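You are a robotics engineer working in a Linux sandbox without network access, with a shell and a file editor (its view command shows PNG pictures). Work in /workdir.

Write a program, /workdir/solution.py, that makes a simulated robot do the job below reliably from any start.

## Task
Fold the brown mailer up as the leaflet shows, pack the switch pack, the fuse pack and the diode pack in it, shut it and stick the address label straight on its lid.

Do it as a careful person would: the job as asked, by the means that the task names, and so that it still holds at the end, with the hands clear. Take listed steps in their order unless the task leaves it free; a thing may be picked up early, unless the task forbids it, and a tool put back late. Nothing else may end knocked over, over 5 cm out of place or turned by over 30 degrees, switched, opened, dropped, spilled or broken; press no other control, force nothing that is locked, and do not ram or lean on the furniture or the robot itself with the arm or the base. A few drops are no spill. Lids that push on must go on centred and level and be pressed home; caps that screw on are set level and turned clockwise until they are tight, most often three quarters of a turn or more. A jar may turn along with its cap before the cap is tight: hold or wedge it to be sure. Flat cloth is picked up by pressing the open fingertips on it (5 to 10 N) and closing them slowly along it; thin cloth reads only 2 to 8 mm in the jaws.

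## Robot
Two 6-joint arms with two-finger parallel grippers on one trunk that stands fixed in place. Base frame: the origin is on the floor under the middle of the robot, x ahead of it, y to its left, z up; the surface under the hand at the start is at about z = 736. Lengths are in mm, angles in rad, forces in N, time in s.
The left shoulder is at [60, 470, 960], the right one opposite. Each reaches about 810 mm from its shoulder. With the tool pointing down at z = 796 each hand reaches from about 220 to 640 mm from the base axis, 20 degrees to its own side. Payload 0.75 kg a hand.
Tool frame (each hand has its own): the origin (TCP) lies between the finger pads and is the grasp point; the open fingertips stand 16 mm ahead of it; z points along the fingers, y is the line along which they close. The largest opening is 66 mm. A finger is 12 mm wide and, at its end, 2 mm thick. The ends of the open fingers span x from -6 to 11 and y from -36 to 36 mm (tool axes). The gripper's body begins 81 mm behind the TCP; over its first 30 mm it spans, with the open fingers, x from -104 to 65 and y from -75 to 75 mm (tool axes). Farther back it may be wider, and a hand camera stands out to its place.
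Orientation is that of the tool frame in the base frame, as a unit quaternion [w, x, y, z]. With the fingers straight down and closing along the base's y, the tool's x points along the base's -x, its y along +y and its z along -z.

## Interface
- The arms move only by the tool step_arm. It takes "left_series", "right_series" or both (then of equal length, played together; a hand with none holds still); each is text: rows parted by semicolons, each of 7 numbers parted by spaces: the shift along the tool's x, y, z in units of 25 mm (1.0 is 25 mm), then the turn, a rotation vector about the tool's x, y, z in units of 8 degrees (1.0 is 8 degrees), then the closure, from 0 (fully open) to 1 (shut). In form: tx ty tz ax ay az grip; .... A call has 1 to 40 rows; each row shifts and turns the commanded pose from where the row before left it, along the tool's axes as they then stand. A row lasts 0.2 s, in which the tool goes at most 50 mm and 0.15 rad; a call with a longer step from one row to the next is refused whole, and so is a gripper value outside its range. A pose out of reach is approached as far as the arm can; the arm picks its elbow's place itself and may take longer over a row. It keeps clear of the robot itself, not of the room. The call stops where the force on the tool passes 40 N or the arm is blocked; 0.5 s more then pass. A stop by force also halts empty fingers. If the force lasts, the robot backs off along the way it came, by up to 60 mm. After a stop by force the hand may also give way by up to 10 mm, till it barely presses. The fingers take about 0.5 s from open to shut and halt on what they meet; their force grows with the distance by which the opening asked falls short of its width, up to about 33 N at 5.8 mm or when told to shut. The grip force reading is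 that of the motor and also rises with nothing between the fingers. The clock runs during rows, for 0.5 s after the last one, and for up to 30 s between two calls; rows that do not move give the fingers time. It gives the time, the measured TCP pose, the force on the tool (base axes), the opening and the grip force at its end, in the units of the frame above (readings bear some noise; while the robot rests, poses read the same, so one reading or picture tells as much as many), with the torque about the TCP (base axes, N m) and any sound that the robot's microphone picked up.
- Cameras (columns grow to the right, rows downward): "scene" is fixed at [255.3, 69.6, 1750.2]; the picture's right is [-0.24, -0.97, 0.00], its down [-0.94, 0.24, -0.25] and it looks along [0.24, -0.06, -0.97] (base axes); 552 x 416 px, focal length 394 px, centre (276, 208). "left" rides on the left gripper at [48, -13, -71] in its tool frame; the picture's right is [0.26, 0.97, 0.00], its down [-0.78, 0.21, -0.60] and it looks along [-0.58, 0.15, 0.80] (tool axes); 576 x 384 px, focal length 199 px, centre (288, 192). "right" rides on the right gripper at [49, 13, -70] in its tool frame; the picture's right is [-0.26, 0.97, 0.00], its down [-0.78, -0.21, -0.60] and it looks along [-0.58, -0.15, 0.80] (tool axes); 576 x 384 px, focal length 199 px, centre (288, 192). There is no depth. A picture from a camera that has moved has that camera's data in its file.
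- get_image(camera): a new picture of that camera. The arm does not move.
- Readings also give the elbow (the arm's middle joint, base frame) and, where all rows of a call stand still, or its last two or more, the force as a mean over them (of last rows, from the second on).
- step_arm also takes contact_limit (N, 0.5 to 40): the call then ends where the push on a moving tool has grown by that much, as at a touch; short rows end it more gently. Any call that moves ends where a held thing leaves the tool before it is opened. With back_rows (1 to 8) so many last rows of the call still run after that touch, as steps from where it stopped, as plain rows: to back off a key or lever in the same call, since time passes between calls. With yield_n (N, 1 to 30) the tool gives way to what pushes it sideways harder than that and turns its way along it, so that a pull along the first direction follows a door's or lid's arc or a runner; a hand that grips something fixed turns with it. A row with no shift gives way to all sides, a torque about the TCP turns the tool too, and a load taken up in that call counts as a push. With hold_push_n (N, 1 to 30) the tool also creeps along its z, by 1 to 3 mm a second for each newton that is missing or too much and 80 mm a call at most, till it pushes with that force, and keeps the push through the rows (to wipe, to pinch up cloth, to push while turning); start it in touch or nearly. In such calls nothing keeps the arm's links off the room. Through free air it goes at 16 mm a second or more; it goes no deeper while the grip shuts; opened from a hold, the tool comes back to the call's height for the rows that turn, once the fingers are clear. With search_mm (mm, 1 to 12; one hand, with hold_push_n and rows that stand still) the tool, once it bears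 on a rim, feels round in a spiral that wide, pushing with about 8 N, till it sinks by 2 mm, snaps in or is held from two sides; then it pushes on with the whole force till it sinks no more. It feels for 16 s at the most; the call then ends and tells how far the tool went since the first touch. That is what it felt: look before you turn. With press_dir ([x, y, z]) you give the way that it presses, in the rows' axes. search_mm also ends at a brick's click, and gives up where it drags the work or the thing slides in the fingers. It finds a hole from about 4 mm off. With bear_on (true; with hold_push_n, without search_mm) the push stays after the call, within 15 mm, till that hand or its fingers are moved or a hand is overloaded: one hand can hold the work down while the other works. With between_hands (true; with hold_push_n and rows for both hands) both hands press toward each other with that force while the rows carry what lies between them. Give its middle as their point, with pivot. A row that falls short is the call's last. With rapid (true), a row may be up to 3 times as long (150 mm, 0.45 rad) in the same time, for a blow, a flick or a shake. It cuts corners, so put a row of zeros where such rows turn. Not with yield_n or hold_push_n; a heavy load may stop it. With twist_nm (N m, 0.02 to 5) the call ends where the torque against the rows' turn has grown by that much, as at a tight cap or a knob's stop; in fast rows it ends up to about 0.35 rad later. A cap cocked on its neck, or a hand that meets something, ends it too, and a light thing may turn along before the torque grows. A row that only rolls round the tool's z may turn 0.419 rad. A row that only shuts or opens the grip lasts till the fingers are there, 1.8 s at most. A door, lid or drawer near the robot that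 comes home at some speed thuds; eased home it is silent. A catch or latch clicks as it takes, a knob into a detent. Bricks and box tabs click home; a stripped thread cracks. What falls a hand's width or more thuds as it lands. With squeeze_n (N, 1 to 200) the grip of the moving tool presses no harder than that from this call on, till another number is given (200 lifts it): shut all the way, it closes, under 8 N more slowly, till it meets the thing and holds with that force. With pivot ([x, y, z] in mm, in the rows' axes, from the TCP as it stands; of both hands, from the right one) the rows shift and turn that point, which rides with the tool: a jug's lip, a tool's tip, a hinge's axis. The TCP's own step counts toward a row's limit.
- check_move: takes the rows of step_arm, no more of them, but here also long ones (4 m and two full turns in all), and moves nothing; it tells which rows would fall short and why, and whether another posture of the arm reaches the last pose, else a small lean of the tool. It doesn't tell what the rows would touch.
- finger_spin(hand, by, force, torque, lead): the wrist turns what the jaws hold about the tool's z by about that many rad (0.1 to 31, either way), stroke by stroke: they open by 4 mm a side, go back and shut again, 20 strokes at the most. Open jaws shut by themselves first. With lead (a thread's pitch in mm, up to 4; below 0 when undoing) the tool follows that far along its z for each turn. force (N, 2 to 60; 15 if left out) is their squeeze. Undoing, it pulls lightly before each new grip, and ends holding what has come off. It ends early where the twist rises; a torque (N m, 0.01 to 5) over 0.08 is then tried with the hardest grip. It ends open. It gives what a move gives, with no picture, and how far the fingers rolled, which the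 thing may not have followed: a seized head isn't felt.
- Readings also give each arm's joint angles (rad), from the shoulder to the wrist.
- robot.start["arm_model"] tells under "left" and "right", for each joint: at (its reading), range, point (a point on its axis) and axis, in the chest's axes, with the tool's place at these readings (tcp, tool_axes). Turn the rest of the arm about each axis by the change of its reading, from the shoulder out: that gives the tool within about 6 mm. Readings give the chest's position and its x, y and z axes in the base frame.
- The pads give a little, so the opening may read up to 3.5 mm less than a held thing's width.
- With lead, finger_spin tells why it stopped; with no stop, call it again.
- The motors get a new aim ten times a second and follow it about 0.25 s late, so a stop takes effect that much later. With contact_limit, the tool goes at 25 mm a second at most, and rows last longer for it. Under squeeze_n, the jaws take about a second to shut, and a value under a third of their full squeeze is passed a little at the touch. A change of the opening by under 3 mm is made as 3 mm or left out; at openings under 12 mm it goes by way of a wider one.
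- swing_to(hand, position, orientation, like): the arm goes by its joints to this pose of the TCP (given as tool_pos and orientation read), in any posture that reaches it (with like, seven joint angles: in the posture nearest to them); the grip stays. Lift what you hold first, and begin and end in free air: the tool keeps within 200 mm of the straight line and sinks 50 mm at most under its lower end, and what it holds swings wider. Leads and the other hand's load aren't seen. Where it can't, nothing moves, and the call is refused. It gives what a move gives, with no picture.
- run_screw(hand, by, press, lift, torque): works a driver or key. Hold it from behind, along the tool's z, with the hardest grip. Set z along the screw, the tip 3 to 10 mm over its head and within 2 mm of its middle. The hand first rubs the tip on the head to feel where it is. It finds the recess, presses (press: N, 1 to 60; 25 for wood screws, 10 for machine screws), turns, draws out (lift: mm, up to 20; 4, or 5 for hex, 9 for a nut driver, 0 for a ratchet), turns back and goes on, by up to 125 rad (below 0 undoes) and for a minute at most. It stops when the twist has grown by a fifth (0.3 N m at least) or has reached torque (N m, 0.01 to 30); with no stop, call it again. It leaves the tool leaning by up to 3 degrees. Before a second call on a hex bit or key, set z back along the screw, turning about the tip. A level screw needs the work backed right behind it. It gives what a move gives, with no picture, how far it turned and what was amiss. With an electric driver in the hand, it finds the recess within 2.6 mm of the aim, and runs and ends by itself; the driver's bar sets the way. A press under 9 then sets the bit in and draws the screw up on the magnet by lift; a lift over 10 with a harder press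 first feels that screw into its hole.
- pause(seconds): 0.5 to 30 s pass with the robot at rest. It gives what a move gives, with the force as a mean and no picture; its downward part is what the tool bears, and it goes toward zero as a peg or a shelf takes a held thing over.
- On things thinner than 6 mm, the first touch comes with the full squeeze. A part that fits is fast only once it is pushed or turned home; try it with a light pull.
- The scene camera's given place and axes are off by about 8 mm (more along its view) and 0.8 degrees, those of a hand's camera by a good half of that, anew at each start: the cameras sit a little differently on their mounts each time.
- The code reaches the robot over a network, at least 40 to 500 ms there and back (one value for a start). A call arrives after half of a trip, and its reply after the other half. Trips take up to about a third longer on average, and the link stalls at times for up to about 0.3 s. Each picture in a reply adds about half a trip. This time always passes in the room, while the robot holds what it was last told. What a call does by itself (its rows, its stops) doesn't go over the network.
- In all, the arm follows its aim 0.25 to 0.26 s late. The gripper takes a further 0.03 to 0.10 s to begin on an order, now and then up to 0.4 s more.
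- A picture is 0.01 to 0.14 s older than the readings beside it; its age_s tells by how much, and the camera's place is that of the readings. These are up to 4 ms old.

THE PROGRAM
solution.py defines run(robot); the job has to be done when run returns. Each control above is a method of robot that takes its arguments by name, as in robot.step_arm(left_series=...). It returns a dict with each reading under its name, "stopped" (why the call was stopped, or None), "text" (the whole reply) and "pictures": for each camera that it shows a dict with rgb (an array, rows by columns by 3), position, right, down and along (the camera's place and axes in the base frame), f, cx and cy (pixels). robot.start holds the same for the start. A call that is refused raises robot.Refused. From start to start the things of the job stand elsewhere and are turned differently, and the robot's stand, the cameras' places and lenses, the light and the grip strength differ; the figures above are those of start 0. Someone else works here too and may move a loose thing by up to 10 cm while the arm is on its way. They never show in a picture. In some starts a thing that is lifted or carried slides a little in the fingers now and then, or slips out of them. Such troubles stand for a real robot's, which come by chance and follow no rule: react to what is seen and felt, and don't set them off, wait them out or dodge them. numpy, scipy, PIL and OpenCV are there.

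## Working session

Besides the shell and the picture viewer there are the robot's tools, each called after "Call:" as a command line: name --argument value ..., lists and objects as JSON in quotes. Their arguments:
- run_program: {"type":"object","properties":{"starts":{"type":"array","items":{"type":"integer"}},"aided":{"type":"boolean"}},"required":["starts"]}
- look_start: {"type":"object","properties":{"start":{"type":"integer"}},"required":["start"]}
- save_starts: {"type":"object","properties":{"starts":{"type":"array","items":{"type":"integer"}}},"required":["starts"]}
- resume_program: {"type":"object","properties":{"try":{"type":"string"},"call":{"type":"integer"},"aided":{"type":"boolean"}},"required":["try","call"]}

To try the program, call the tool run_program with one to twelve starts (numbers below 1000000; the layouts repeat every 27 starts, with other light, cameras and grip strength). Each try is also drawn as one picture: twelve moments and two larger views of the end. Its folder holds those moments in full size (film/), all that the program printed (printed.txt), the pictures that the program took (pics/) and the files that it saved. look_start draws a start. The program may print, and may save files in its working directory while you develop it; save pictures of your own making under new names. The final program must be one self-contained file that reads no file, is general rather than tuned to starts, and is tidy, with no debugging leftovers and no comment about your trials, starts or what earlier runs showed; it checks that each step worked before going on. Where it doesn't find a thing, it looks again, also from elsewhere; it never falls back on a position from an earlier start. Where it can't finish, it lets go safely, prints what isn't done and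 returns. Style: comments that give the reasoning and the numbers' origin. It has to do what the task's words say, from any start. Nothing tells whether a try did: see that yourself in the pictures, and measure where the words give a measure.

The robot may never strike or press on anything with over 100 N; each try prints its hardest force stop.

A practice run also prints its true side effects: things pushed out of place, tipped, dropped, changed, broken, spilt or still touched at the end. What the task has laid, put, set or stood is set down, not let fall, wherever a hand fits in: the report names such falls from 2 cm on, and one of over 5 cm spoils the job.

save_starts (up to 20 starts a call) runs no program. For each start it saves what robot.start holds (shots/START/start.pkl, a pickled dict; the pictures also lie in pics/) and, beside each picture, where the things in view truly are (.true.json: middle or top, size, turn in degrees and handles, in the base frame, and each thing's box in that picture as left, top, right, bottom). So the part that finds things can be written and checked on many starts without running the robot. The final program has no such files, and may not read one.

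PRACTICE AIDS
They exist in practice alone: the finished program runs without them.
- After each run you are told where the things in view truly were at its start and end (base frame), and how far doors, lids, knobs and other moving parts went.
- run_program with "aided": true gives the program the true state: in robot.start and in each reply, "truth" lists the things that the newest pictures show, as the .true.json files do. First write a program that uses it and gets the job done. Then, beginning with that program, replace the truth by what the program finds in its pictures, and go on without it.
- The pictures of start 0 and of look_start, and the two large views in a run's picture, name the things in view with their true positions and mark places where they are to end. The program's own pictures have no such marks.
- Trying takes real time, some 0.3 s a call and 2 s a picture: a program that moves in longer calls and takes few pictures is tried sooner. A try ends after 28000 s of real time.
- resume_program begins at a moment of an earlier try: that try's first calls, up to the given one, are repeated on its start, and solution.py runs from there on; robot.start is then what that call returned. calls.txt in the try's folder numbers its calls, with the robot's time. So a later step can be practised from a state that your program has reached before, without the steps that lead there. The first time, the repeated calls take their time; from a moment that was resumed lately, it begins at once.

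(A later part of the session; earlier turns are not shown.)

Call:
run_program --starts '[0,1,3,4,5,6]' --aided true

```text
start 0: the program crashed; ended at 22 s after 5 calls; force stops 0; side effects: none; picture: runs/021_start0/film.png
truly, at the start (base frame, mm): brown mailer middle [406.0, -111.0, 738.0], turned -129.0 degrees; switch pack middle [404.0, 105.0, 744.0], turned 122.0 degrees; brown mailer inside top [410.0, -113.0, 739.0], turned -129.0 degrees; fuse pack middle [424.0, 185.0, 744.0], turned -158.0 degrees; diode pack middle [598.0, 109.0, 744.0], turned -28.0 degrees; address label middle [674.0, 129.0, 812.0], turned -113.0 degrees; brown mailer right front ear middle [279.0, -139.0, 738.0], turned to -0.0 degrees (shut 90.0, open 0.0); brown mailer front wall middle [342.0, -59.0, 738.0], turned to 0.0 degrees (shut 90.0, open 0.0); brown mailer right outer wall middle [334.0, -200.0, 738.0], turned to -0.0 degrees (shut 90.0, open 0.0); brown mailer right wall top middle [312.0, -228.0, 738.0], turned to -0.0 degrees (shut 90.0, open 0.0); brown mailer left front ear middle [407.0, 20.0, 738.0], turned to -0.0 degrees (shut 90.0, open 0.0); brown mailer right inner wall middle [291.0, -254.0, 738.0], turned to -0.0 degrees (shut 90.0, open 0.0); brown mailer right back ear middle [405.0, -242.0, 738.0], turned to 0.0 degrees (shut 90.0, open 0.0); brown mailer back wall middle [471.0, -163.0, 738.0], turned to -0.0 degrees (shut 90.0, open 0.0); brown mailer left outer wall middle [479.0, -21.0, 738.0], turned to -0.0 degrees (shut 90.0, open 0.0); brown mailer left wall top middle [501.0, 6.0, 738.0], turned to -0.0 degrees (shut 90.0, open 0.0)
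truly, at the end (base frame, mm): brown mailer middle [406.0, -111.0, 738.0], turned -129.0 degrees; switch pack middle [404.0, 105.0, 744.0], turned 122.0 degrees; brown mailer inside top [410.0, -113.0, 739.0], turned -129.0 degrees; fuse pack middle [424.0, 185.0, 744.0], turned -158.0 degrees; diode pack middle [598.0, 109.0, 744.0], turned -28.0 degrees; address label middle [674.0, 129.0, 812.0], turned -113.0 degrees; brown mailer right front ear middle [279.0, -139.0, 738.0], turned to -0.0 degrees (shut 90.0, open 0.0); brown mailer front wall middle [342.0, -59.0, 738.0], turned to 0.0 degrees (shut 90.0, open 0.0); brown mailer right outer wall middle [334.0, -200.0, 738.0], turned to -0.0 degrees (shut 90.0, open 0.0); brown mailer right wall top middle [312.0, -228.0, 738.0], turned to -0.0 degrees (shut 90.0, open 0.0); brown mailer left front ear middle [407.0, 20.0, 738.0], turned to -0.0 degrees (shut 90.0, open 0.0); brown mailer right inner wall middle [291.0, -254.0, 738.0], turned to -0.0 degrees (shut 90.0, open 0.0); brown mailer right back ear middle [405.0, -242.0, 738.0], turned to 0.0 degrees (shut 90.0, open 0.0); brown mailer back wall middle [471.0, -163.0, 738.0], turned to -0.0 degrees (shut 90.0, open 0.0); brown mailer left outer wall middle [479.0, -21.0, 738.0], turned to -0.0 degrees (shut 90.0, open 0.0); brown mailer left wall top middle [501.0, 6.0, 738.0], turned to -0.0 degrees (shut 90.0, open 0.0)
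truly, parts that move: brown mailer right front ear turns from 90 (shut) to 0 (open) degrees: -0 at the start, -0 to -0 on the way, -0 at the end; brown mailer front wall turns from 90 (shut) to 0 (open) degrees: 0 at the start, 0 to 0 on the way, 0 at the end; brown mailer right outer wall turns from 90 (shut) to 0 (open) degrees: -0 at the start, -0 to -0 on the way, -0 at the end; brown mailer right wall top turns from 90 (shut) to 0 (open) degrees: -0 at the start, -0 to -0 on the way, -0 at the end; brown mailer left front ear turns from 90 (shut) to 0 (open) degrees: -0 at the start, -0 to -0 on the way, -0 at the end; brown mailer right inner wall turns from 90 (shut) to 0 (open) degrees: -0 at the start, -0 to -0 on the way, -0 at the end; brown mailer right back ear turns from 90 (shut) to 0 (open) degrees: 0 at the start, 0 to 0 on the way, 0 at the end; brown mailer back wall turns from 90 (shut) to 0 (open) degrees: -0 at the start, -0 to -0 on the way, -0 at the end
302 9.8 2.1 2
timing test

start 1: the program crashed; ended at 22 s after 5 calls; force stops 0; side effects: none; picture: runs/021_start1/film.png
truly, at the start (base frame, mm): brown mailer middle [408.0, -194.0, 744.0], turned -116.0 degrees; switch pack middle [297.0, 167.0, 751.0], turned -8.0 degrees; brown mailer inside top [412.0, -196.0, 746.0], turned -116.0 degrees; fuse pack middle [301.0, -8.0, 751.0], turned -22.0 degrees; diode pack middle [427.0, 106.0, 751.0], turned -116.0 degrees; address label middle [508.0, 169.0, 818.0], turned -57.0 degrees; brown mailer left front ear middle [379.0, -66.0, 744.0], turned to -0.0 degrees (shut 90.0, open 0.0); brown mailer front wall middle [334.0, -158.0, 744.0], turned to 0.0 degrees (shut 90.0, open 0.0); brown mailer right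 front ear middle [291.0, -251.0, 744.0], turned to -0.0 degrees (shut 90.0, open 0.0); brown mailer left inner wall middle [488.0, -28.0, 744.0], turned to -0.0 degrees (shut 90.0, open 0.0); label feeder middle [558.0, 202.0, 780.0], turned -57.0 degrees; brown mailer left wall top middle [473.0, -59.0, 744.0], turned to -0.0 degrees (shut 90.0, open 0.0); brown mailer right outer wall middle [359.0, -298.0, 744.0], turned to -0.0 degrees (shut 90.0, open 0.0); brown mailer left outer wall middle [458.0, -90.0, 744.0], turned to -0.0 degrees (shut 90.0, open 0.0); brown mailer right wall top middle [344.0, -329.0, 744.0], turned to -0.0 degrees (shut 90.0, open 0.0); brown mailer right inner wall middle [329.0, -360.0, 744.0], turned to -0.0 degrees (shut 90.0, open 0.0)
truly, at the end (base frame, mm): brown mailer middle [408.0, -194.0, 744.0], turned -116.0 degrees; switch pack middle [297.0, 167.0, 751.0], turned -8.0 degrees; brown mailer inside top [412.0, -196.0, 746.0], turned -116.0 degrees; fuse pack middle [301.0, -8.0, 751.0], turned -22.0 degrees; diode pack middle [427.0, 106.0, 751.0], turned -116.0 degrees; address label middle [508.0, 169.0, 818.0], turned -57.0 degrees; brown mailer left front ear middle [379.0, -66.0, 744.0], turned to -0.0 degrees (shut 90.0, open 0.0); brown mailer front wall middle [334.0, -158.0, 744.0], turned to 0.0 degrees (shut 90.0, open 0.0); brown mailer right front ear middle [291.0, -251.0, 744.0], turned to -0.0 degrees (shut 90.0, open 0.0); brown mailer left inner wall middle [488.0, -28.0, 744.0], turned to -0.0 degrees (shut 90.0, open 0.0); label feeder middle [558.0, 202.0, 780.0], turned -57.0 degrees; brown mailer left wall top middle [473.0, -59.0, 744.0], turned to -0.0 degrees (shut 90.0, open 0.0); brown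 mailer right outer wall middle [359.0, -298.0, 744.0], turned to -0.0 degrees (shut 90.0, open 0.0); brown mailer left outer wall middle [458.0, -90.0, 744.0], turned to -0.0 degrees (shut 90.0, open 0.0); brown mailer right wall top middle [344.0, -329.0, 744.0], turned to -0.0 degrees (shut 90.0, open 0.0); brown mailer right inner wall middle [329.0, -360.0, 744.0], turned to -0.0 degrees (shut 90.0, open 0.0)
truly, parts that move: brown mailer left front ear turns from 90 (shut) to 0 (open) degrees: -0 at the start, -0 to -0 on the way, -0 at the end; brown mailer front wall turns from 90 (shut) to 0 (open) degrees: 0 at the start, 0 to 0 on the way, 0 at the end; brown mailer right front ear turns from 90 (shut) to 0 (open) degrees: -0 at the start, -0 to -0 on the way, -0 at the end; brown mailer left inner wall turns from 90 (shut) to 0 (open) degrees: -0 at the start, -0 to -0 on the way, -0 at the end; brown mailer left wall top turns from 90 (shut) to 0 (open) degrees: -0 at the start, -0 to -0 on the way, -0 at the end; brown mailer right outer wall turns from 90 (shut) to 0 (open) degrees: -0 at the start, -0 to -0 on the way, -0 at the end; brown mailer left outer wall turns from 90 (shut) to 0 (open) degrees: -0 at the start, -0 to -0 on the way, -0 at the end; brown mailer right wall top turns from 90 (shut) to 0 (open) degrees: -0 at the start, -0 to -0 on the way, -0 at the end
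302 9.8 1.9 2
timing test

start 3: the program crashed; ended at 22 s after 5 calls; force stops 0; side effects: none; picture: runs/021_start3/film.png
truly, at the start (base frame, mm): brown mailer middle [373.0, -90.0, 737.0], turned 127.0 degrees; switch pack middle [294.0, 248.0, 743.0], turned -71.0 degrees; brown mailer inside top [370.0, -92.0, 738.0], turned 127.0 degrees; fuse pack middle [308.0, 144.0, 743.0], turned -93.0 degrees; diode pack middle [429.0, 169.0, 743.0], turned 143.0 degrees; address label middle [493.0, 155.0, 811.0], turned -92.0 degrees; label feeder middle [553.0, 153.0, 773.0], turned -92.0 degrees; brown mailer right outer wall middle [304.0, 2.0, 737.0], turned to -0.0 degrees (shut 90.0, open 0.0); brown mailer right back ear middle [246.0, -57.0, 737.0], turned to 0.0 degrees (shut 90.0, open 0.0); brown mailer right wall top middle [283.0, 30.0, 737.0], turned to -0.0 degrees (shut 90.0, open 0.0); brown mailer right inner wall middle [262.0, 57.0, 737.0], turned to -0.0 degrees (shut 90.0, open 0.0); brown mailer back wall middle [307.0, -140.0, 737.0], turned to -0.0 degrees (shut 90.0, open 0.0); brown mailer right front ear middle [376.0, 41.0, 737.0], turned to -0.0 degrees (shut 90.0, open 0.0); brown mailer right lid wing middle [185.0, -113.0, 737.0], turned to 0.0 degrees (shut 90.0, open 0.0); brown mailer front wall middle [439.0, -40.0, 737.0], turned to 0.0 degrees (shut 90.0, open 0.0); brown mailer lid middle [242.0, -189.0, 737.0], turned to -0.0 degrees (shut 90.0, open 0.0)
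truly, at the end (base frame, mm): brown mailer middle [373.0, -90.0, 737.0], turned 127.0 degrees; switch pack middle [294.0, 248.0, 743.0], turned -71.0 degrees; brown mailer inside top [370.0, -92.0, 738.0], turned 127.0 degrees; fuse pack middle [308.0, 144.0, 743.0], turned -93.0 degrees; diode pack middle [429.0, 169.0, 743.0], turned 143.0 degrees; address label middle [493.0, 155.0, 811.0], turned -92.0 degrees; label feeder middle [553.0, 153.0, 773.0], turned -92.0 degrees; brown mailer right outer wall middle [304.0, 2.0, 737.0], turned to -0.0 degrees (shut 90.0, open 0.0); brown mailer right back ear middle [246.0, -57.0, 737.0], turned to 0.0 degrees (shut 90.0, open 0.0); brown mailer right wall top middle [283.0, 30.0, 737.0], turned to -0.0 degrees (shut 90.0, open 0.0); brown mailer right inner wall middle [262.0, 57.0, 737.0], turned to -0.0 degrees (shut 90.0, open 0.0); brown mailer back wall middle [307.0, -140.0, 737.0], turned to -0.0 degrees (shut 90.0, open 0.0); brown mailer right front ear middle [376.0, 41.0, 737.0], turned to -0.0 degrees (shut 90.0, open 0.0); brown mailer right lid wing middle [185.0, -113.0, 737.0], turned to 0.0 degrees (shut 90.0, open 0.0); brown mailer front wall middle [439.0, -40.0, 737.0], turned to 0.0 degrees (shut 90.0, open 0.0); brown mailer lid middle [242.0, -189.0, 737.0], turned to -0.0 degrees (shut 90.0, open 0.0)
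truly, parts that move: brown mailer right outer wall turns from 90 (shut) to 0 (open) degrees: -0 at the start, -0 to -0 on the way, -0 at the end; brown mailer right back ear turns from 90 (shut) to 0 (open) degrees: 0 at the start, 0 to 0 on the way, 0 at the end; brown mailer right wall top turns from 90 (shut) to 0 (open) degrees: -0 at the start, -0 to -0 on the way, -0 at the end; brown mailer right inner wall turns from 90 (shut) to 0 (open) degrees: -0 at the start, -0 to -0 on the way, -0 at the end; brown mailer back wall turns from 90 (shut) to 0 (open) degrees: -0 at the start, -0 to -0 on the way, -0 at the end; brown mailer right front ear turns from 90 (shut) to 0 (open) degrees: -0 at the start, -0 to -0 on the way, -0 at the end; brown mailer right lid wing turns from 90 (shut) to 0 (open) degrees: 0 at the start, 0 to 0 on the way, 0 at the end; brown mailer front wall turns from 90 (shut) to 0 (open) degrees: 0 at the start, 0 to 0 on the way, 0 at the end
302 9.7 1.9 2
timing test

start 4: the program crashed; ended at 21 s after 5 calls; force stops 0; side effects: none; picture: runs/021_start4/film.png
truly, at the start (base frame, mm): brown mailer middle [550.0, -93.0, 747.0], turned -41.0 degrees; switch pack middle [308.0, 115.0, 753.0], turned 121.0 degrees; brown mailer inside top [552.0, -90.0, 748.0], turned -41.0 degrees; fuse pack middle [647.0, 206.0, 753.0], turned -130.0 degrees; diode pack middle [406.0, 197.0, 753.0], turned -25.0 degrees; address label middle [521.0, 258.0, 821.0], turned -44.0 degrees; brown mailer left front ear middle [419.0, -88.0, 747.0], turned to -0.0 degrees (shut 90.0, open 0.0); brown mailer left wall top middle [436.0, 5.0, 747.0], turned to -0.0 degrees (shut 90.0, open 0.0); brown mailer left inner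 wall middle [410.0, 27.0, 747.0], turned to -0.0 degrees (shut 90.0, open 0.0); brown mailer left outer wall middle [462.0, -18.0, 747.0], turned to -0.0 degrees (shut 90.0, open 0.0); brown mailer front wall middle [496.0, -155.0, 747.0], turned to 0.0 degrees (shut 90.0, open 0.0); label feeder middle [563.0, 301.0, 783.0], turned -44.0 degrees; brown mailer left back ear middle [525.0, 36.0, 747.0], turned to 0.0 degrees (shut 90.0, open 0.0); brown mailer right front ear middle [574.0, -221.0, 747.0], turned to -0.0 degrees (shut 90.0, open 0.0); brown mailer back wall middle [604.0, -30.0, 747.0], turned to -0.0 degrees (shut 90.0, open 0.0); brown mailer left lid wing middle [584.0, 94.0, 747.0], turned to 0.0 degrees (shut 90.0, open 0.0)
truly, at the end (base frame, mm): brown mailer middle [550.0, -93.0, 747.0], turned -41.0 degrees; switch pack middle [308.0, 115.0, 753.0], turned 121.0 degrees; brown mailer inside top [552.0, -90.0, 748.0], turned -41.0 degrees; fuse pack middle [647.0, 206.0, 753.0], turned -130.0 degrees; diode pack middle [406.0, 197.0, 753.0], turned -25.0 degrees; address label middle [521.0, 258.0, 821.0], turned -44.0 degrees; brown mailer left front ear middle [419.0, -88.0, 747.0], turned to -0.0 degrees (shut 90.0, open 0.0); brown mailer left wall top middle [436.0, 5.0, 747.0], turned to -0.0 degrees (shut 90.0, open 0.0); brown mailer left inner wall middle [410.0, 27.0, 747.0], turned to -0.0 degrees (shut 90.0, open 0.0); brown mailer left outer wall middle [462.0, -18.0, 747.0], turned to -0.0 degrees (shut 90.0, open 0.0); brown mailer front wall middle [496.0, -155.0, 747.0], turned to 0.0 degrees (shut 90.0, open 0.0); label feeder middle [563.0, 301.0, 783.0], turned -44.0 degrees; brown mailer left back ear middle [525.0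, 36.0, 747.0], turned to 0.0 degrees (shut 90.0, open 0.0); brown mailer right front ear middle [574.0, -221.0, 747.0], turned to -0.0 degrees (shut 90.0, open 0.0); brown mailer back wall middle [604.0, -30.0, 747.0], turned to -0.0 degrees (shut 90.0, open 0.0); brown mailer left lid wing middle [584.0, 94.0, 747.0], turned to 0.0 degrees (shut 90.0, open 0.0)
truly, parts that move: brown mailer left front ear turns from 90 (shut) to 0 (open) degrees: -0 at the start, -0 to -0 on the way, -0 at the end; brown mailer left wall top turns from 90 (shut) to 0 (open) degrees: -0 at the start, -0 to -0 on the way, -0 at the end; brown mailer left inner wall turns from 90 (shut) to 0 (open) degrees: -0 at the start, -0 to -0 on the way, -0 at the end; brown mailer left outer wall turns from 90 (shut) to 0 (open) degrees: -0 at the start, -0 to -0 on the way, -0 at the end; brown mailer front wall turns from 90 (shut) to 0 (open) degrees: 0 at the start, 0 to 0 on the way, 0 at the end; brown mailer left back ear turns from 90 (shut) to 0 (open) degrees: 0 at the start, 0 to 0 on the way, 0 at the end; brown mailer right front ear turns from 90 (shut) to 0 (open) degrees: -0 at the start, -0 to -0 on the way, -0 at the end; brown mailer back wall turns from 90 (shut) to 0 (open) degrees: -0 at the start, -0 to -0 on the way, -0 at the end
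301 9.9 1.4 2
timing test

start 5: the program crashed; ended at 21 s after 5 calls; force stops 0; side effects: none; picture: runs/021_start5/film.png
truly, at the start (base frame, mm): brown mailer middle [483.0, -221.0, 749.0], turned -131.0 degrees; switch pack middle [357.0, 49.0, 756.0], turned 148.0 degrees; brown mailer inside top [486.0, -223.0, 751.0], turned -131.0 degrees; fuse pack middle [453.0, 124.0, 756.0], turned 171.0 degrees; diode pack middle [320.0, 213.0, 756.0], turned -158.0 degrees; address label middle [577.0, 152.0, 823.0], turned -78.0 degrees; brown mailer right front ear middle [355.0, -245.0, 749.0], turned to -0.0 degrees (shut 90.0, open 0.0); brown mailer front wall middle [421.0, -167.0, 749.0], turned to 0.0 degrees (shut 90.0, open 0.0); brown mailer right outer wall middle [408.0, -308.0, 749.0], turned to -0.0 degrees (shut 90.0, open 0.0); brown mailer right wall top middle [386.0, -334.0, 749.0], turned to -0.0 degrees (shut 90.0, open 0.0); brown mailer right inner wall middle [364.0, -360.0, 749.0], turned to -0.0 degrees (shut 90.0, open 0.0); brown mailer left front ear middle [488.0, -90.0, 749.0], turned to -0.0 degrees (shut 90.0, open 0.0); brown mailer right back ear middle [478.0, -352.0, 749.0], turned to 0.0 degrees (shut 90.0, open 0.0); brown mailer back wall middle [546.0, -275.0, 749.0], turned to -0.0 degrees (shut 90.0, open 0.0); brown mailer left outer wall middle [558.0, -133.0, 749.0], turned to -0.0 degrees (shut 90.0, open 0.0); brown mailer left wall top middle [581.0, -107.0, 749.0], turned to -0.0 degrees (shut 90.0, open 0.0)
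truly, at the end (base frame, mm): brown mailer middle [483.0, -221.0, 749.0], turned -131.0 degrees; switch pack middle [357.0, 49.0, 756.0], turned 148.0 degrees; brown mailer inside top [486.0, -223.0, 751.0], turned -131.0 degrees; fuse pack middle [453.0, 124.0, 756.0], turned 171.0 degrees; diode pack middle [320.0, 213.0, 756.0], turned -158.0 degrees; address label middle [577.0, 152.0, 823.0], turned -78.0 degrees; brown mailer right front ear middle [355.0, -245.0, 749.0], turned to -0.0 degrees (shut 90.0, open 0.0); brown mailer front wall middle [421.0, -167.0, 749.0], turned to 0.0 degrees (shut 90.0, open 0.0); brown mailer right outer wall middle [408.0, -308.0, 749.0], turned to -0.0 degrees (shut 90.0, open 0.0); brown mailer right wall top middle [386.0, -334.0, 749.0], turned to -0.0 degrees (shut 90.0, open 0.0); brown mailer right inner wall middle [364.0, -360.0, 749.0], turned to -0.0 degrees (shut 90.0, open 0.0); brown mailer left front ear middle [488.0, -90.0, 749.0], turned to -0.0 degrees (shut 90.0, open 0.0); brown mailer right back ear middle [478.0, -352.0, 749.0], turned to 0.0 degrees (shut 90.0, open 0.0); brown mailer back wall middle [546.0, -275.0, 749.0], turned to -0.0 degrees (shut 90.0, open 0.0); brown mailer left outer wall middle [558.0, -133.0, 749.0], turned to -0.0 degrees (shut 90.0, open 0.0); brown mailer left wall top middle [581.0, -107.0, 749.0], turned to -0.0 degrees (shut 90.0, open 0.0)
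truly, parts that move: brown mailer right front ear turns from 90 (shut) to 0 (open) degrees: -0 at the start, -0 to -0 on the way, -0 at the end; brown mailer front wall turns from 90 (shut) to 0 (open) degrees: 0 at the start, 0 to 0 on the way, 0 at the end; brown mailer right outer wall turns from 90 (shut) to 0 (open) degrees: -0 at the start, -0 to -0 on the way, -0 at the end; brown mailer right wall top turns from 90 (shut) to 0 (open) degrees: -0 at the start, -0 to -0 on the way, -0 at the end; brown mailer right inner wall turns from 90 (shut) to 0 (open) degrees: -0 at the start, -0 to -0 on the way, -0 at the end; brown mailer left front ear turns from 90 (shut) to 0 (open) degrees: -0 at the start, -0 to -0 on the way, -0 at the end; brown mailer right back ear turns from 90 (shut) to 0 (open) degrees: 0 at the start, 0 to 0 on the way, 0 at the end; brown mailer back wall turns from 90 (shut) to 0 (open) degrees: -0 at the start, -0 to -0 on the way, -0 at the end
311 9.7 1.2 2
timing test

start 6: the program crashed; ended at 23 s after 5 calls; force stops 0; side effects: none; picture: runs/021_start6/film.png
truly, at the start (base frame, mm): brown mailer middle [338.0, -195.0, 736.0], turned -117.0 degrees; switch pack middle [288.0, 94.0, 742.0], turned 85.0 degrees; brown mailer inside top [341.0, -197.0, 737.0], turned -117.0 degrees; fuse pack middle [426.0, 105.0, 742.0], turned 38.0 degrees; diode pack middle [302.0, 19.0, 742.0], turned -14.0 degrees; address label middle [504.0, 43.0, 810.0], turned -66.0 degrees; brown mailer back wall middle [411.0, -233.0, 736.0], turned to -0.0 degrees (shut 90.0, open 0.0); brown mailer left inner wall middle [422.0, -32.0, 736.0], turned to -0.0 degrees (shut 90.0, open 0.0); brown mailer lid middle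 [484.0, -271.0, 736.0], turned to -0.0 degrees (shut 90.0, open 0.0); brown mailer left front ear middle [313.0, -67.0, 736.0], turned to -0.0 degrees (shut 90.0, open 0.0); brown mailer right back ear middle [363.0, -324.0, 736.0], turned to 0.0 degrees (shut 90.0, open 0.0); brown mailer left wall top middle [407.0, -62.0, 736.0], turned to -0.0 degrees (shut 90.0, open 0.0); brown mailer right lid wing middle [440.0, -355.0, 736.0], turned to 0.0 degrees (shut 90.0, open 0.0); label feeder middle [559.0, 68.0, 772.0], turned -66.0 degrees; brown mailer left back ear middle [457.0, -142.0, 736.0], turned to 0.0 degrees (shut 90.0, open 0.0); brown mailer left outer wall middle [391.0, -93.0, 736.0], turned to -0.0 degrees (shut 90.0, open 0.0)
truly, at the end (base frame, mm): brown mailer middle [338.0, -195.0, 736.0], turned -117.0 degrees; switch pack middle [288.0, 94.0, 742.0], turned 85.0 degrees; brown mailer inside top [341.0, -197.0, 737.0], turned -117.0 degrees; fuse pack middle [426.0, 105.0, 742.0], turned 38.0 degrees; diode pack middle [302.0, 19.0, 742.0], turned -14.0 degrees; address label middle [504.0, 43.0, 810.0], turned -66.0 degrees; brown mailer back wall middle [411.0, -233.0, 736.0], turned to -0.0 degrees (shut 90.0, open 0.0); brown mailer left inner wall middle [422.0, -32.0, 736.0], turned to -0.0 degrees (shut 90.0, open 0.0); brown mailer lid middle [484.0, -271.0, 736.0], turned to -0.0 degrees (shut 90.0, open 0.0); brown mailer left front ear middle [313.0, -67.0, 736.0], turned to -0.0 degrees (shut 90.0, open 0.0); brown mailer right back ear middle [363.0, -324.0, 736.0], turned to 0.0 degrees (shut 90.0, open 0.0); brown mailer left wall top middle [407.0, -62.0, 736.0], turned to -0.0 degrees (shut 90.0, open 0.0); brown mailer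 right lid wing middle [440.0, -355.0, 736.0], turned to 0.0 degrees (shut 90.0, open 0.0); label feeder middle [559.0, 68.0, 772.0], turned -66.0 degrees; brown mailer left back ear middle [457.0, -142.0, 736.0], turned to 0.0 degrees (shut 90.0, open 0.0); brown mailer left outer wall middle [391.0, -93.0, 736.0], turned to -0.0 degrees (shut 90.0, open 0.0)
truly, parts that move: brown mailer back wall turns from 90 (shut) to 0 (open) degrees: -0 at the start, -0 to -0 on the way, -0 at the end; brown mailer left inner wall turns from 90 (shut) to 0 (open) degrees: -0 at the start, -0 to -0 on the way, -0 at the end; brown mailer lid turns from 90 (shut) to 0 (open) degrees: -0 at the start, -0 to -0 on the way, -0 at the end; brown mailer left front ear turns from 90 (shut) to 0 (open) degrees: -0 at the start, -0 to -0 on the way, -0 at the end; brown mailer right back ear turns from 90 (shut) to 0 (open) degrees: 0 at the start, 0 to 0 on the way, 0 at the end; brown mailer left wall top turns from 90 (shut) to 0 (open) degrees: -0 at the start, -0 to -0 on the way, -0 at the end; brown mailer right lid wing turns from 90 (shut) to 0 (open) degrees: 0 at the start, 0 to 0 on the way, 0 at the end; brown mailer left back ear turns from 90 (shut) to 0 (open) degrees: 0 at the start, 0 to 0 on the way, 0 at the end
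313 9.8 1.9 2
timing test
```

```bash
cd /workdir; cat dev/cal4.py; cat dev/cal5.py; cat runs/005_start7/solution.py; python3 -c "
import pickle,numpy as np
np.set_printoptions(suppress=True,precision=3,linewidth=200)
C=pickle.load(open('dev/cal4.pkl','rb'))
for k,v in C.items(): print(k,v[0][:6],v[0][6:9],v[0][9:12]*300,v[0][12:15],v[0][15:18]*300); print(v[1].ravel(),v[2])
print(np.load('dev/half.npy').round(1).tolist())
L=pickle.load(open('runs/005_start7/log.pkl','rb')); p=[l for l in L if 'pic' in l][0]['pic']; print({k:v for k,v in p.items() if k!='rgb'})
st=pickle.load(open('shots/7/start.pkl','rb')); print(st.keys()); print(st['arm_model']['right'])
"
```

```text
src=open('/workdir/dev/cal2.py').read(); exec(src[:src.index('for (s,h),D')])
import cv2
CAL={}
def tool(h,x,q):
    p,R=fk(h,q+x[:6]+x[18:24]*grav(h,q)); B=rv(x[12:15]); return B@(p-SH[h])+SH[h]+x[15:18]*300,B@R
for (s,h),D in out.items():
    mR=D[0]['R'].T@D[0]['C0'][0]; mp=np.mean([d['R'].T@(d['C0'][1]-d['p']) for d in D],0)
    def res(x):
        r=[]
        for d in D:
            p,R=tool(h,x,d['q']); R,p=R@rv(x[6:9])@mR,p+R@(mp+x[9:12]*300); tip=mR.T@(np.array([0,0,16])-mp)
            r.append(np.r_[(d['C'][1]+d['C'][0]@tip)-(p+R@tip),logR(d['C'][0]@R.T)*200])
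        return np.r_[np.ravel(r),x*np.r_[[15]*6,[60]*3,[40]*3,[60]*6,[200]*6]]
    x=least_squares(res,np.zeros(24),loss='soft_l1').x
    CAL[s,h]=(x,rv(x[6:9])@mR,mp+x[9:12]*300)
    print(s,h,'dq',x[:6]*1000,'mr',x[6:9]*1000,'mp',x[9:12]*300,'B',x[12:15]*1000,x[15:18]*300,'sag',x[18:]*1000)
pickle.dump(CAL,open('/workdir/dev/cal4.pkl','wb'))
L=[e for e in pickle.load(open('/workdir/runs/006_start7/log.pkl','rb')) if 'cam' in e]
def tp(e,h): rd=e['read']; q=ik(h,np.array(rd[h+'_tool_pos']),q2R(rd[h+'_orientation'])); j=rd[h+'_joint angles']; q=q if j[5]>0 else q*[1,1,1,1,-1,1]+[0,0,0,np.pi,0,np.pi]; return tool(h,CAL[7,h][0],q)
ims=[]
for sel in(L[:11],L[11:]):
    print(sel[0]['read']['right_gripper_width'])
    for ax in(0,1):
        best=[]
        for e in sel:
            p,R=tp(e,'left'); Rc,pc=R@CAL[7,'left'][1],p+R@CAL[7,'left'][2]; p,R=tp(e,'right'); Rc,pc=R.T@Rc,R.T@(pc-p); best.append((abs(pc[ax]),Rc,pc,e['pic']))
        _,Rc,pc,pic=min(best,key=lambda t:t[0]); print(pc)
        S=4; a,z=np.meshgrid(np.arange(-110,90,1/S),np.arange(-130,25,1/S)); X=np.zeros(a.shape+(3,)); X[...,ax]=a; X[...,2]=z
        c=(X-pc)@Rc; u=(c[...,:2]/c[...,2:]*pic['f']+[pic['cx']-.5,pic['cy']-.5]).astype(np.float32)
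        im=cv2.remap((255*(pic['rgb']/255)**.6).astype(np.uint8),u,None,cv2.INTER_CUBIC)
        for v in range(-100,91,10): im[::2,min(799,(v+110)*S)]=(255,0,0) if v%50==0 else (0,160,255)
        for v in range(-120,25,10): im[(v+130)*S,::2]=(255,0,0) if v%50==0 else (0,160,255)
        ims.append(im)
cv2.imwrite('/workdir/v/s.png',np.vstack([np.hstack(ims[:2]),np.hstack(ims[2:])])[...,::-1])
import sys; sys.path.insert(0,'/workdir/dev')
from base import *
import cv2
CAL=pickle.load(open('/workdir/dev/cal4.pkl','rb')); rows=[]
for s in(7,2):
    L=[e for e in pickle.load(open(f'/workdir/runs/005_start{s}/log.pkl','rb')) if 'cam' in e]
    for h in('right','left'):
        x,Rc,pc=CAL[s,h]; row=[]
        for w in(66,33):
            E=[e for e in L if e['cam']==h and abs(e['read'][h+'_gripper_width']-w)<2]; pic=E[0]['pic']
            im=np.mean([e['pic']['rgb'] for e in E],0); im=(255*(im/255)**.6).astype(np.uint8)
            for sg in(-1,1):
                X=np.array([[-1,sg*w/2,15.5],[8.5,sg*w/2,15.5]]); c=(X-pc)@Rc; u=c[:,:2]/c[:,2:]*pic['f']+[pic['cx'],pic['cy']]
                o=u.mean(0).round().astype(int)-22; t=cv2.resize(im[o[1]:o[1]+44,o[0]:o[0]+44],None,fx=6,fy=6,interpolation=cv2.INTER_CUBIC)
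                for k in u: cv2.circle(t,tuple(((k-o)*6).astype(int).tolist()),3,(255,0,0),-1)
                row.append(t)
        rows.append(np.hstack(row)); print(s,h,pic['f'])
cv2.imwrite('/workdir/v/s.png',np.vstack(rows)[...,::-1])
import sys; sys.path.insert(0,'/workdir/dev')
from base import *
def run(robot):
    b=Bot(robot); rng=np.random.default_rng(1)
    c=np.array([t for t in robot.start['truth'] if t['name']=='brown mailer'][0]['centre'])
    try:
        for h,o,sg in(('right','left',1),('left','right',-1)):
            b.play({o:jline(b,o,ik(o,np.array([330,sg*470,1030.]),DOWN))}); b.look('scene')
            k=0
            while k<45:
                p=np.r_[rng.uniform(280,480),rng.uniform(-330,-20) if h=='right' else rng.uniform(-180,120),rng.uniform(830,920)]
                a=rng.uniform(0,6.28); R=rv(np.array([np.cos(a),np.sin(a),0])*rng.uniform(0,.9))@Rz(rng.uniform(0,360))@DOWN
                q=ik(h,p,R)
                if q is None or q[2]<.4 or not .35<q[4]<2.0 or abs(q[3])>1.6 or abs(q[5])>2.8 or (p-200*R[:,2])[0]<220: continue
                cam=p+R@[48,0,-71]; al=R@[-.58,-sg*.15,.8]
                if unit(c+[30,0,0]-cam)@unit(al+R@[.78,0,.6]*.3)<.85: continue
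                b.play({h:jline(b,h,q,g=0 if k%5 else .5,settle=5)}); b.look(h); k+=1
            b.play({h:jline(b,h,ik(h,np.array([330,-sg*200,1000.]),DOWN))})
    finally: b.save()
(7, 'right') [-0.017 -0.01   0.001  0.063 -0.002  0.039] [-0.002 -0.006  0.002] [ 4.322  2.107 -1.92 ] [ 0.003  0.008 -0.001] [ 0.658 -3.537  1.339]
[-0.259 -0.772 -0.58   0.966 -0.209 -0.153 -0.003 -0.6    0.8  ] [ 53.055  15.877 -72.729]
(7, 'left') [ 0.002 -0.017  0.005 -0.013 -0.027  0.026] [-0.002 -0.003  0.001] [ 5.4    2.75  -1.002] [0.007 0.004 0.   ] [-4.109 -0.504  0.55 ]
[ 0.255 -0.774 -0.579  0.967  0.203  0.154 -0.001 -0.599  0.8  ] [ 52.698 -10.673 -72.295]
(2, 'right') [-0.008 -0.008 -0.006  0.007  0.034  0.017] [-0.    -0.002  0.001] [1.455 0.142 3.072] [-0.003  0.009 -0.001] [ 2.969  2.388 -0.033]
[-0.257 -0.774 -0.579  0.966 -0.206 -0.154  0.    -0.599  0.801] [ 50.184  13.953 -67.685]
(2, 'left') [-0.018 -0.014  0.004  0.027  0.013 -0.035] [-0.01  -0.004 -0.001] [ 2.455 -7.     0.001] [ 0.007  0.005 -0.001] [8.566 0.772 0.091]
[ 0.257 -0.774 -0.579  0.966  0.2    0.161 -0.008 -0.601  0.799] [ 49.741 -20.419 -71.308]
[[0.0, -103.3], [7.0, -106.0], [12.0, -114.2], [80.0, -114.2], [80.0, -112.5], [102.9, -110.6], [127.7, -96.2], [127.4, -55.9], [124.8, -56.1], [83.3, -51.8], [83.0, -52.2], [146.0, -52.9], [146.1, -50.3], [149.8, -48.8], [215.0, -45.7], [214.8, 46.2], [149.7, 49.3], [146.2, 50.7], [146.0, 53.4], [83.0, 52.8], [83.3, 51.2], [123.9, 57.0], [127.3, 56.6], [127.5, 96.9], [101.9, 111.7], [80.0, 112.5], [80.3, 114.2], [72.4, 116.9], [88.1, 121.3], [98.0, 127.1], [112.3, 140.6], [125.9, 159.4], [125.9, 188.9], [69.9, 209.2], [73.2, 212.1], [67.6, 217.1], [67.2, 253.1], [60.9, 265.1], [49.7, 271.1], [0.0, 271.0]]
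{'position': array([ 193. ,   16.5, 1790.4]), 'right': array([-0.248, -0.969,  0.   ]), 'down': array([-0.95 ,  0.244, -0.195]), 'along': array([ 0.188, -0.048, -0.981]), 'f': 390.6, 'cx': 276.0, 'cy': 208.0, 'age_s': 0.058}
dict_keys(['stopped', 'text', 'time', 'left_tool_pos', 'left_orientation', 'left_wrist_force', 'left_ft_torque', 'left_gripper_width', 'left_grip_force', 'left_joint angles', 'left_elbow', 'right_tool_pos', 'right_orientation', 'right_wrist_force', 'right_ft_torque', 'right_gripper_width', 'right_grip_force', 'right_joint angles', 'right_elbow', 'chest position', 'chest axes', 'pictures', 'arm_model'])
{'at': [0.71489, 0.15725, 0.00017, 1.47149, -0.00052, 1.52263, 0.71314], 'range': [[-3.05433, 3.05433], [-1.81514, 1.22173], [0.0, 0.0], [0.03491, 3.10669], [-3.05433, 3.05433], [-1.8326, 2.19911], [-3.05433, 3.05433]], 'point': [[60.0, -470.0, -48.1], [60.0, -470.0, 0.0], [60.0, -470.0, 0.0], [139.9, -400.7, 287.0], [290.7, -269.8, 275.4], [366.1, -204.3, 269.6], [365.3, -205.0, 164.9]], 'axis': [[0.0, 0.0, 1.0], [-0.6555, 0.7552, 0.0], [0.0, 0.0, 0.0], [-0.6555, 0.7552, 0.0], [0.7539, 0.6544, -0.0578], [-0.6555, 0.7552, -0.0005], [-0.007, -0.0067, -1.0]], 'slides': [False, False, False, False, False, False, False], 'tcp': [364.7, -205.7, 69.9], 'tool_axes': [[-1.0, -0.001, 0.0062], [-0.001, 1.0, -0.0067], [-0.0062, -0.0067, -1.0]]}
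```

```bash
cd /workdir; python3 tru.py | tail -22 | cut -c1-150; cat >> dev/mot.py <<'EOF'
def both(L,pl,R,pr,hold=1,**kw):
    n=max(len(pl),len(pr)); f=lambda p:[p[min(i,len(p)-1)] for i in range(n+hold)]
    return L.b.play({L.h:L.rows(f(pl)),R.h:R.rows(f(pr))},**kw)
def low(R,g=1): return min(([x,y*(1-g),15.5] for x in(-1,8.5) for y in(-33,33)),key=lambda p:(R@p)[2])
def press(a,p,R,N=10,g=1,up=60):
    at=np.array(low(R,g)); a.run(a.joint(p+[0,0,up],R,g,at=at)); a.go((p+[0,0,8],),at=at); a.settle(at=at,tol=1.5); a.go((p,),v=3,at=at); a.at=at; a.F=np.array([0,0,-N*1.]); a.go((None,))
def drag2(e,a,b,d,turn,N=10,c=(0,0),els=(45,60)):
    P=[e.M(*a,3.5),e.M(*b,3.5)]; A=(e.L,e.R); c=e.M(*c,3.5)
    for arm,p,el in zip(A,P,els): press(arm,p,lean(unit((SH[arm.h]-p)*[1,1,0]),el),N)
    e.rep('on',e.L,at=e.L.at); e.rep('on',e.R,at=e.R.at)
    f=lambda p,t: c+Rz(turn*t)@(p-c)+np.r_[d,0]*t; n=int(max(np.linalg.norm(f(p,1)-p) for p in P)/7)+1
    for k in(0,1):
        W=[arm.line([(f(p,(k+i/n*2)/2),) for i in np.linspace(0,n/2,n//2+2)[1:]],at=arm.at) for arm,p in zip(A,P)]
        both(e.L,W[0],e.R,W[1]); e.rep('drag',e.L,at=e.L.at); e.rep('drag',e.R,at=e.R.at)
    want=f(e.pm,1),np.degrees(logR(e.Rm)[2])+turn
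    for arm in A: arm.F=np.zeros(3)
    W=[arm.line([(arm.tip()+[0,0,3],),(arm.tip()+[0,0,100],)]) for arm in A]; both(e.L,W[0],e.R,W[1]); e.upd('right'); print('want',*want,'got',e.pm,np.degrees(logR(e.Rm)[2]))
EOF
cat > solution.py <<'EOF'
import sys,time; sys.path.insert(0,'/workdir/dev')
from mot import *
def run(robot):
    e=Exp(robot); b,L,R,M,rep=e.b,e.L,e.R,e.M,e.rep
    try:
        drag2(e,(-115,0),(115,0),(30,-60),0)
        drag2(e,(-115,0),(115,0),(0,0),-25,c=(0,45))
        drag2(e,(-180,0),(180,0),(0,0),-25,c=(0,45),N=8)
    finally: b.save()
EOF
```

```text
switch pack 27 [56. 40. 16.] 0.0
brown mailer inside 27 [122.  76.] 0.0
fuse pack 27 [52. 32. 16.] 0.0
diode pack 27 [58. 36. 16.] 0.0
address label 27 [70. 46.  0.] 0.0
brown mailer right front ear 21 [102.4 -81.6   0.   79.9 -83.6   0.    0.   -1.    0.  119.3 -77.7   0.   90.    0.    0. ] 0.8
brown mailer front wall 24 [ -0.1 -82.6   0.    0.  -51.4   0.   -1.   -0.    0.    0.    0.    0.   90.    0.    0. ] 0.6
brown mailer right outer wall 24 [114.9  -0.1   0.   83.1  -0.    0.   -0.   -1.    0.    0.    0.    0.   90.    0.    0. ] 0.8
brown mailer right wall top 16 [149.8   0.1   0.  146.4   0.1   0.    0.   -1.    0.    0.    0.    0.   90.    0.    0. ] 1.0
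brown mailer left front ear 20 [-102.5  -81.6    0.   -80.   -83.8    0.    -0.     1.     0.  -119.5  -77.7    0.    90.     0.     0. ] 0.9
brown mailer right inner wall 13 [183.8   0.3   0.  153.    0.1   0.    0.   -1.    0.  207.1   0.3   0.   90.    0.    0. ] 1.3
brown mailer right back ear 18 [102.4  81.6   0.   79.9  83.7   0.    0.   -1.    0.  119.3  77.9   0.   90.    0.    0. ] 0.7
brown mailer back wall 26 [-0.  83.2  0.  -0.1 51.5  0.   1.  -0.   0.   0.   0.   0.  90.   0.   0. ] 0.6
brown mailer left outer wall 22 [-115.    -0.     0.   -83.4   -0.     0.    -0.     1.     0.     0.     0.     0.    90.     0.     0. ] 0.8
brown mailer left wall top 18 [-150.     0.1    0.  -146.4    0.2    0.     0.     1.     0.     0.     0.     0.    90.     0.     0. ] 1.0
brown mailer left inner wall 13 [-183.8    0.4    0.  -153.2    0.3    0.     0.     1.     0.  -207.3    0.4    0.    90.     0.     0. ] 1.2
label feeder 7 [120. 118.  75.] 0.0
brown mailer left back ear 16 [-102.6   81.5    0.   -80.1   83.7    0.    -0.     1.     0.  -119.5   77.7    0.    90.     0.     0. ] 1.0
brown mailer lid 12 [  0.1 164.5   0.    0.2 114.4   0.    1.    0.    0.    0.    0.    0.   90.    0.    0. ] 1.0
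brown mailer right lid wing 8 [ 95.1 164.4   0.   72.2 162.8   0.   -0.   -1.    0.  118.  173.9   0.   90.    0.    0. ] 1.1
brown mailer left lid wing 8 [ -95.1  164.4    0.   -72.3  162.9    0.    -0.     1.     0.  -118.1  174.1    0.    90.     0.     0. ] 1.1
brown mailer tuck flap 4 [ -0.1 242.1   0.    0.  213.8   0.    1.    0.    0.   -0.2 262.1   0.   90.    0.    0. ] 1.9
```

Call:
run_program --starts '[7]' --aided true

```text
start 7: the program ran to its end; ended at 93 s after 57 calls; force stops 0; side effects: none; picture: runs/022_start7/film.png
truly, at the start (base frame, mm): brown mailer middle [351.0, -141.0, 742.0], turned -96.0 degrees; switch pack middle [277.0, 38.0, 749.0], turned -58.0 degrees; brown mailer inside top [355.0, -141.0, 744.0], turned -96.0 degrees; fuse pack middle [323.0, 204.0, 749.0], turned -1.0 degrees; diode pack middle [436.0, 105.0, 749.0], turned -26.0 degrees; address label middle [576.0, 47.0, 816.0], turned -91.0 degrees; brown mailer right outer wall middle [339.0, -255.0, 742.0], turned to -0.0 degrees (shut 90.0, open 0.0); brown mailer right back ear middle [422.0, -252.0, 742.0], turned to 0.0 degrees (shut 90.0, open 0.0); brown mailer right wall top middle [336.0, -290.0, 742.0], turned to -0.0 degrees (shut 90.0, open 0.0); brown mailer back wall middle [434.0, -150.0, 742.0], turned to -0.0 degrees (shut 90.0, open 0.0); brown mailer right front ear middle [259.0, -234.0, 742.0], turned to -0.0 degrees (shut 90.0, open 0.0); brown mailer front wall middle [269.0, -132.0, 742.0], turned to 0.0 degrees (shut 90.0, open 0.0); brown mailer right inner wall middle [332.0, -324.0, 742.0], turned to -0.0 degrees (shut 90.0, open 0.0); brown mailer left inner wall middle [371.0, 42.0, 742.0], turned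 to -0.0 degrees (shut 90.0, open 0.0); brown mailer right lid wing middle [505.0, -253.0, 742.0], turned to 0.0 degrees (shut 90.0, open 0.0); brown mailer lid middle [515.0, -158.0, 742.0], turned to -0.0 degrees (shut 90.0, open 0.0)
truly, at the end (base frame, mm): brown mailer middle [393.0, -197.0, 743.0], turned -97.0 degrees; switch pack middle [277.0, 38.0, 749.0], turned -58.0 degrees; brown mailer inside top [397.0, -197.0, 744.0], turned -97.0 degrees; fuse pack middle [323.0, 204.0, 749.0], turned -1.0 degrees; diode pack middle [436.0, 105.0, 749.0], turned -26.0 degrees; address label middle [576.0, 47.0, 816.0], turned -91.0 degrees; brown mailer left inner wall middle [417.0, -15.0, 743.0], turned to -0.0 degrees (shut 90.0, open 0.0); brown mailer left wall top middle [413.0, -48.0, 743.0], turned to 0.1 degrees (shut 90.0, open 0.0); brown mailer left outer wall middle [408.0, -83.0, 743.0], turned to 0.0 degrees (shut 90.0, open 0.0); brown mailer left front ear middle [326.0, -85.0, 743.0], turned to 0.0 degrees (shut 90.0, open 0.0); brown mailer left back ear middle [488.0, -106.0, 743.0], turned to 0.0 degrees (shut 90.0, open 0.0); brown mailer left lid wing middle [569.0, -124.0, 743.0], turned to 0.0 degrees (shut 90.0, open 0.0); brown mailer front wall middle [311.0, -186.0, 743.0], turned to 0.0 degrees (shut 90.0, open 0.0); brown mailer back wall middle [476.0, -208.0, 743.0], turned to -0.0 degrees (shut 90.0, open 0.0); label feeder middle [636.0, 45.0, 778.0], turned -91.0 degrees; brown mailer lid middle [556.0, -218.0, 742.0], turned to 0.0 degrees (shut 90.0, open 0.0)
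truly, parts that move: brown mailer right outer wall turns from 90 (shut) to 0 (open) degrees: -0 at the start, -0 to -0 on the way, 0 at the end; brown mailer right back ear turns from 90 (shut) to 0 (open) degrees: 0 at the start, 0 to 0 on the way, 0 at the end; brown mailer right wall top turns from 90 (shut) to 0 (open) degrees: -0 at the start, -0 to -0 on the way, 0 at the end; brown mailer back wall turns from 90 (shut) to 0 (open) degrees: -0 at the start, -0 to -0 on the way, -0 at the end; brown mailer right front ear turns from 90 (shut) to 0 (open) degrees: -0 at the start, -0 to -0 on the way, 0 at the end; brown mailer front wall turns from 90 (shut) to 0 (open) degrees: 0 at the start, 0 to 0 on the way, 0 at the end; brown mailer right inner wall turns from 90 (shut) to 0 (open) degrees: -0 at the start, -0 to -0 on the way, -0 at the end; brown mailer left inner wall turns from 90 (shut) to 0 (open) degrees: -0 at the start, -0 to -0 on the way, -0 at the end
  19.    3.8] [-15 -10  19] M[365,-168,743]/-97/0
14 drag [144.2  13.4  54.4] [-5  4 -5]
15 drag [-63.8  38.7   3.5] [-14 -11  19] M[381,-198,743]/-97/0
15 drag [170.   33.3  56.9] [ 1 -4 -1]
want [ 381.  -201.   740.5] -96.0 got [ 381.  -198.   740.5] -97.0
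  >> 26 right hand out of reach, approached as far as the arm can: row 12 (row 12: joint 4 at its end (1 is at the shoulder); short by 19.0 mm and 0.07 rad)
  >> 27 right hand out of reach, approached as far as the arm can: row 3 (row 3: the arm can't take that pose from this posture; short by 13.0 mm and 0.017 ra
33 on [-116.3    1.3    3.6] [-1 -1 15]
33 on [109.7  -7.9  68.9] [2 3 3]
  >> 34 right hand out of reach, approached as far as the arm can: row 4 (row 4: joint 4 at its end (1 is at the shoulder); short by 4.0 mm and 0.0 rad)
34 drag [-114.5    9.1    4.1] [ -7 -15  18] M[388,-200,743]/-97/0
34 drag [103.4 -20.   75.6] [-7  8 -4]
  >> 35 right hand out of reach, approached as far as the arm can: row 1 (row 1: joint 4 at its end (1 is at the shoulder); short by 4.0 mm and 0.0 rad)
35 drag [-114.9   13.6    4. ] [ -7 -14  18] M[393,-200,743]/-97/0
35 drag [102.6 -21.9  75.7] [-6  6 -4]
want [ 387.5 -179.6  740.5] -122.0 got [ 393.  -197.   740.5] -97.0
  >> 39 left hand out of reach, approached as far as the arm can: row 2 (row 2: the arm can't take that pose from this posture; short by 6.0 mm and 0.0 rad)
  >> 44 left hand out of reach, approached as far as the arm can: row 1 (row 1: the arm can't take that pose from this posture; short by 3.0 mm and 0.0 rad)
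  >> 46 right hand out of reach, approached as far as the arm can: row 1 (row 1: joint 4 at its end (1 is at the shoulder); short by 43.0 mm and 0.122 rad)
53 on [-183.1  -24.6   21.6] [ 1 -2  3] M[393,-197,743]/-97/0
53 on [124.2  -1.6 206.3] [0 2 4]
  >> 54 right hand out of reach, approached as far as the arm can: row 7 (row 7: joint 4 at its end (1 is at the shoulder); short by 7.0 mm and 0.017 rad)
54 drag [-193.9   15.9   18. ] [-9 -9  5]
54 drag [112.  -38.2 211.4] [-4  7  0]
  >> 55 right hand out of reach, approached as far as the arm can: row 3 (row 3: joint 4 at its end (1 is at the shoulder); short by 7.0 mm and 0.017 rad)
55 drag [-195.6   34.4   18.2] [ -6 -11   4]
55 drag [109.4 -47.7 210.7] [-6  9  0]
  >> 56 right hand out of reach, approached as far as the arm can: row 4 (row 4: joint 4 at its end (1 is at the shoulder); short by 11.0 mm and 0.017 rad)
want [ 399.5 -178.6  740.5] -122.0 got [ 393.  -197.   740.5] -97.0
```

```bash
cd /workdir; head -5 runs/022_start7/printed.txt; python3 dev/lg.py 022_start7 right 5 9; python3 dev/lg.py 022_start7 right 26 28; python3 dev/lg.py 022_start7 left 38 45; python3 dev/lg.py 022_start7 left 13 15
```

```text
  >> 7 right hand out of reach, approached as far as the arm can: row 1 (row 1: the arm can't take that pose from this posture; short by 19.0 mm and 0.017 ra
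13 on [-115.2    0.6    2.8] [ 1  1 14] M[352,-142,742]/-96/0
13 on [115.3  -2.6  49.8] [-4  0  4]
14 drag [-91.2  19.    3.8] [-15 -10  19] M[365,-168,743]/-97/0
14 drag [144.2  13.4  54.4] [-5  4 -5]
5 [ 716.  353. 1275.    0. 1522.  714.] [-1.4  1.4 -1.  -0.8  2.5  0.6] [2.3 2.5 1.9] [-0.1  0.5  1.2  0.1  0.6 -0. ]
6 [ 686.  309. 2267. -414.   38.  314.] [ -0.7 -14.5   7.5 -23.2  -3.6  25.3] [ 8.9  5.3 -5.2] [ 0.5 -0.8  2.6  0.1  0.6  0.1]
7 [ 684.  318. 2268. -445.   16.  346.] [  -0.1  213.1    3.2  450.3 -192.6 -445.1] [-1.2  2.7  4.2] [-0.9  1.2  1.1 -0.1  0.3 -0.1]
8 [ 684.  329. 2275. -476.   10.  372.] [   3.8  218.1    7.   485.3 -202.6 -475.1] [-0.8  3.2  4. ] [-0.9  1.3  1.3 -0.   0.5 -0. ]
9 [ 684.  329. 2279. -490.   10.  387.] [   3.9  218.1    4.   497.3 -202.6 -488.1] [-0.2  3.2  2.6] [-0.7  0.8  1.1 -0.1  0.4 -0.1]
26 [  492.   110.  2249. -3058.  -202.  2939.] [  21.6  218.6   50.1 -645.3  170.6  672.1] [ 0.3 -0.4  2.6] [ 0.3  1.3  1.2 -0.1 -0.7 -0.1]
27 [  496.   238.  2274. -2658.   -44.  2534.] [  12.5  297.2   20.8 -482.9  252.5  514.9] [ 2.  -0.9  4.9] [ 0.5  1.5  1.6  0.  -0.4  0.1]
28 [  494.   236.  2286. -2749.   -65.  2630.] [  18.3  299.2   20.8 -391.9  241.5  418.9] [ 1.2 -0.4  1.6] [ 0.4  0.9  1.1 -0.1 -0.7 -0.1]
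38 [-983.  816. 1499.  468.   79. -504.] [  49.6   10.5  -73.7 -527.9   17.2  555.7] [  5.5 -12.1  -7.6] [ 1.2 -2.9  1.5  0.1  0.7  0.1]
39 [-979.  885. 1493.  775.   28. -813.] [  45.5  109.   -89.9 -555.8  -39.4  585.9] [-3.   7.4  7.3] [-1.2  2.7 -0.6  0.  -0.7  0.1]
40 [-965.  903. 1471.  880.   21. -918.] [  46.3  108.3  -90.2 -660.8  -41.3  690.9] [-4.   5.9  8.3] [-0.2  3.5  0.2  0.  -0.2  0. ]
41 [-965.  903. 1471.  881.   21. -918.] [  46.3  108.3  -90.2 -661.8  -41.3  690.9] [-3.5  7.3  7.6] [-1.   2.9 -0.4  0.1 -0.6  0.1]
42 [-965.  903. 1471.  881.   21. -918.] [  46.3  108.3  -90.2 -661.8  -41.3  690.9] [-4.7  7.2  7.1] [-0.3  2.5 -0.8  0.  -0.5  0. ]
43 [-965.  903. 1471.  881.   21. -918.] [  46.3  108.3  -90.2 -661.8  -41.3  690.9] [-4.1  6.9  8.2] [-0.5  3.3 -0.2  0.  -0.4  0. ]
44 [-965.  903. 1471.  881.   21. -918.] [  46.2  127.7  -94.6 -733.7  -56.   762.8] [-3.6  6.5  8.5] [-0.6  3.5  0.1  0.1 -0.3  0.1]
45 [-963.  919. 1478.  911.   19. -946.] [  44.2  130.9  -89.7 -763.7  -46.6  790.9] [-2.  -1.4  2.6] [ 1.3  1.3  0.7 -0.1  0.3 -0.1]
13 [-1018.   959.  1506.     2.   -77.    -9.] [  4.7  34.5  13.2  67.1  -0.9 -66.7] [ 1.2 -1.2 13.9] [-0.2  8.1  4.9 -0.   1.9 -0. ]
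14 [-1018.  1023.  1347.    31.    30.   -40.] [ -4.6  45.3   5.9  95.4  -1.2 -98. ] [-8.5 16.  19.1] [-0.8  8.2  0.3  0.1  0.2  0.1]
15 [-1021.  1109.  1160.    49.   129.   -59.] [-7.3 45.3  6.5 -5.   2.6 -0.6] [-9.3 15.1 19.2] [ 0.1  9.   1.3 -0.1  0.3 -0.1]
```

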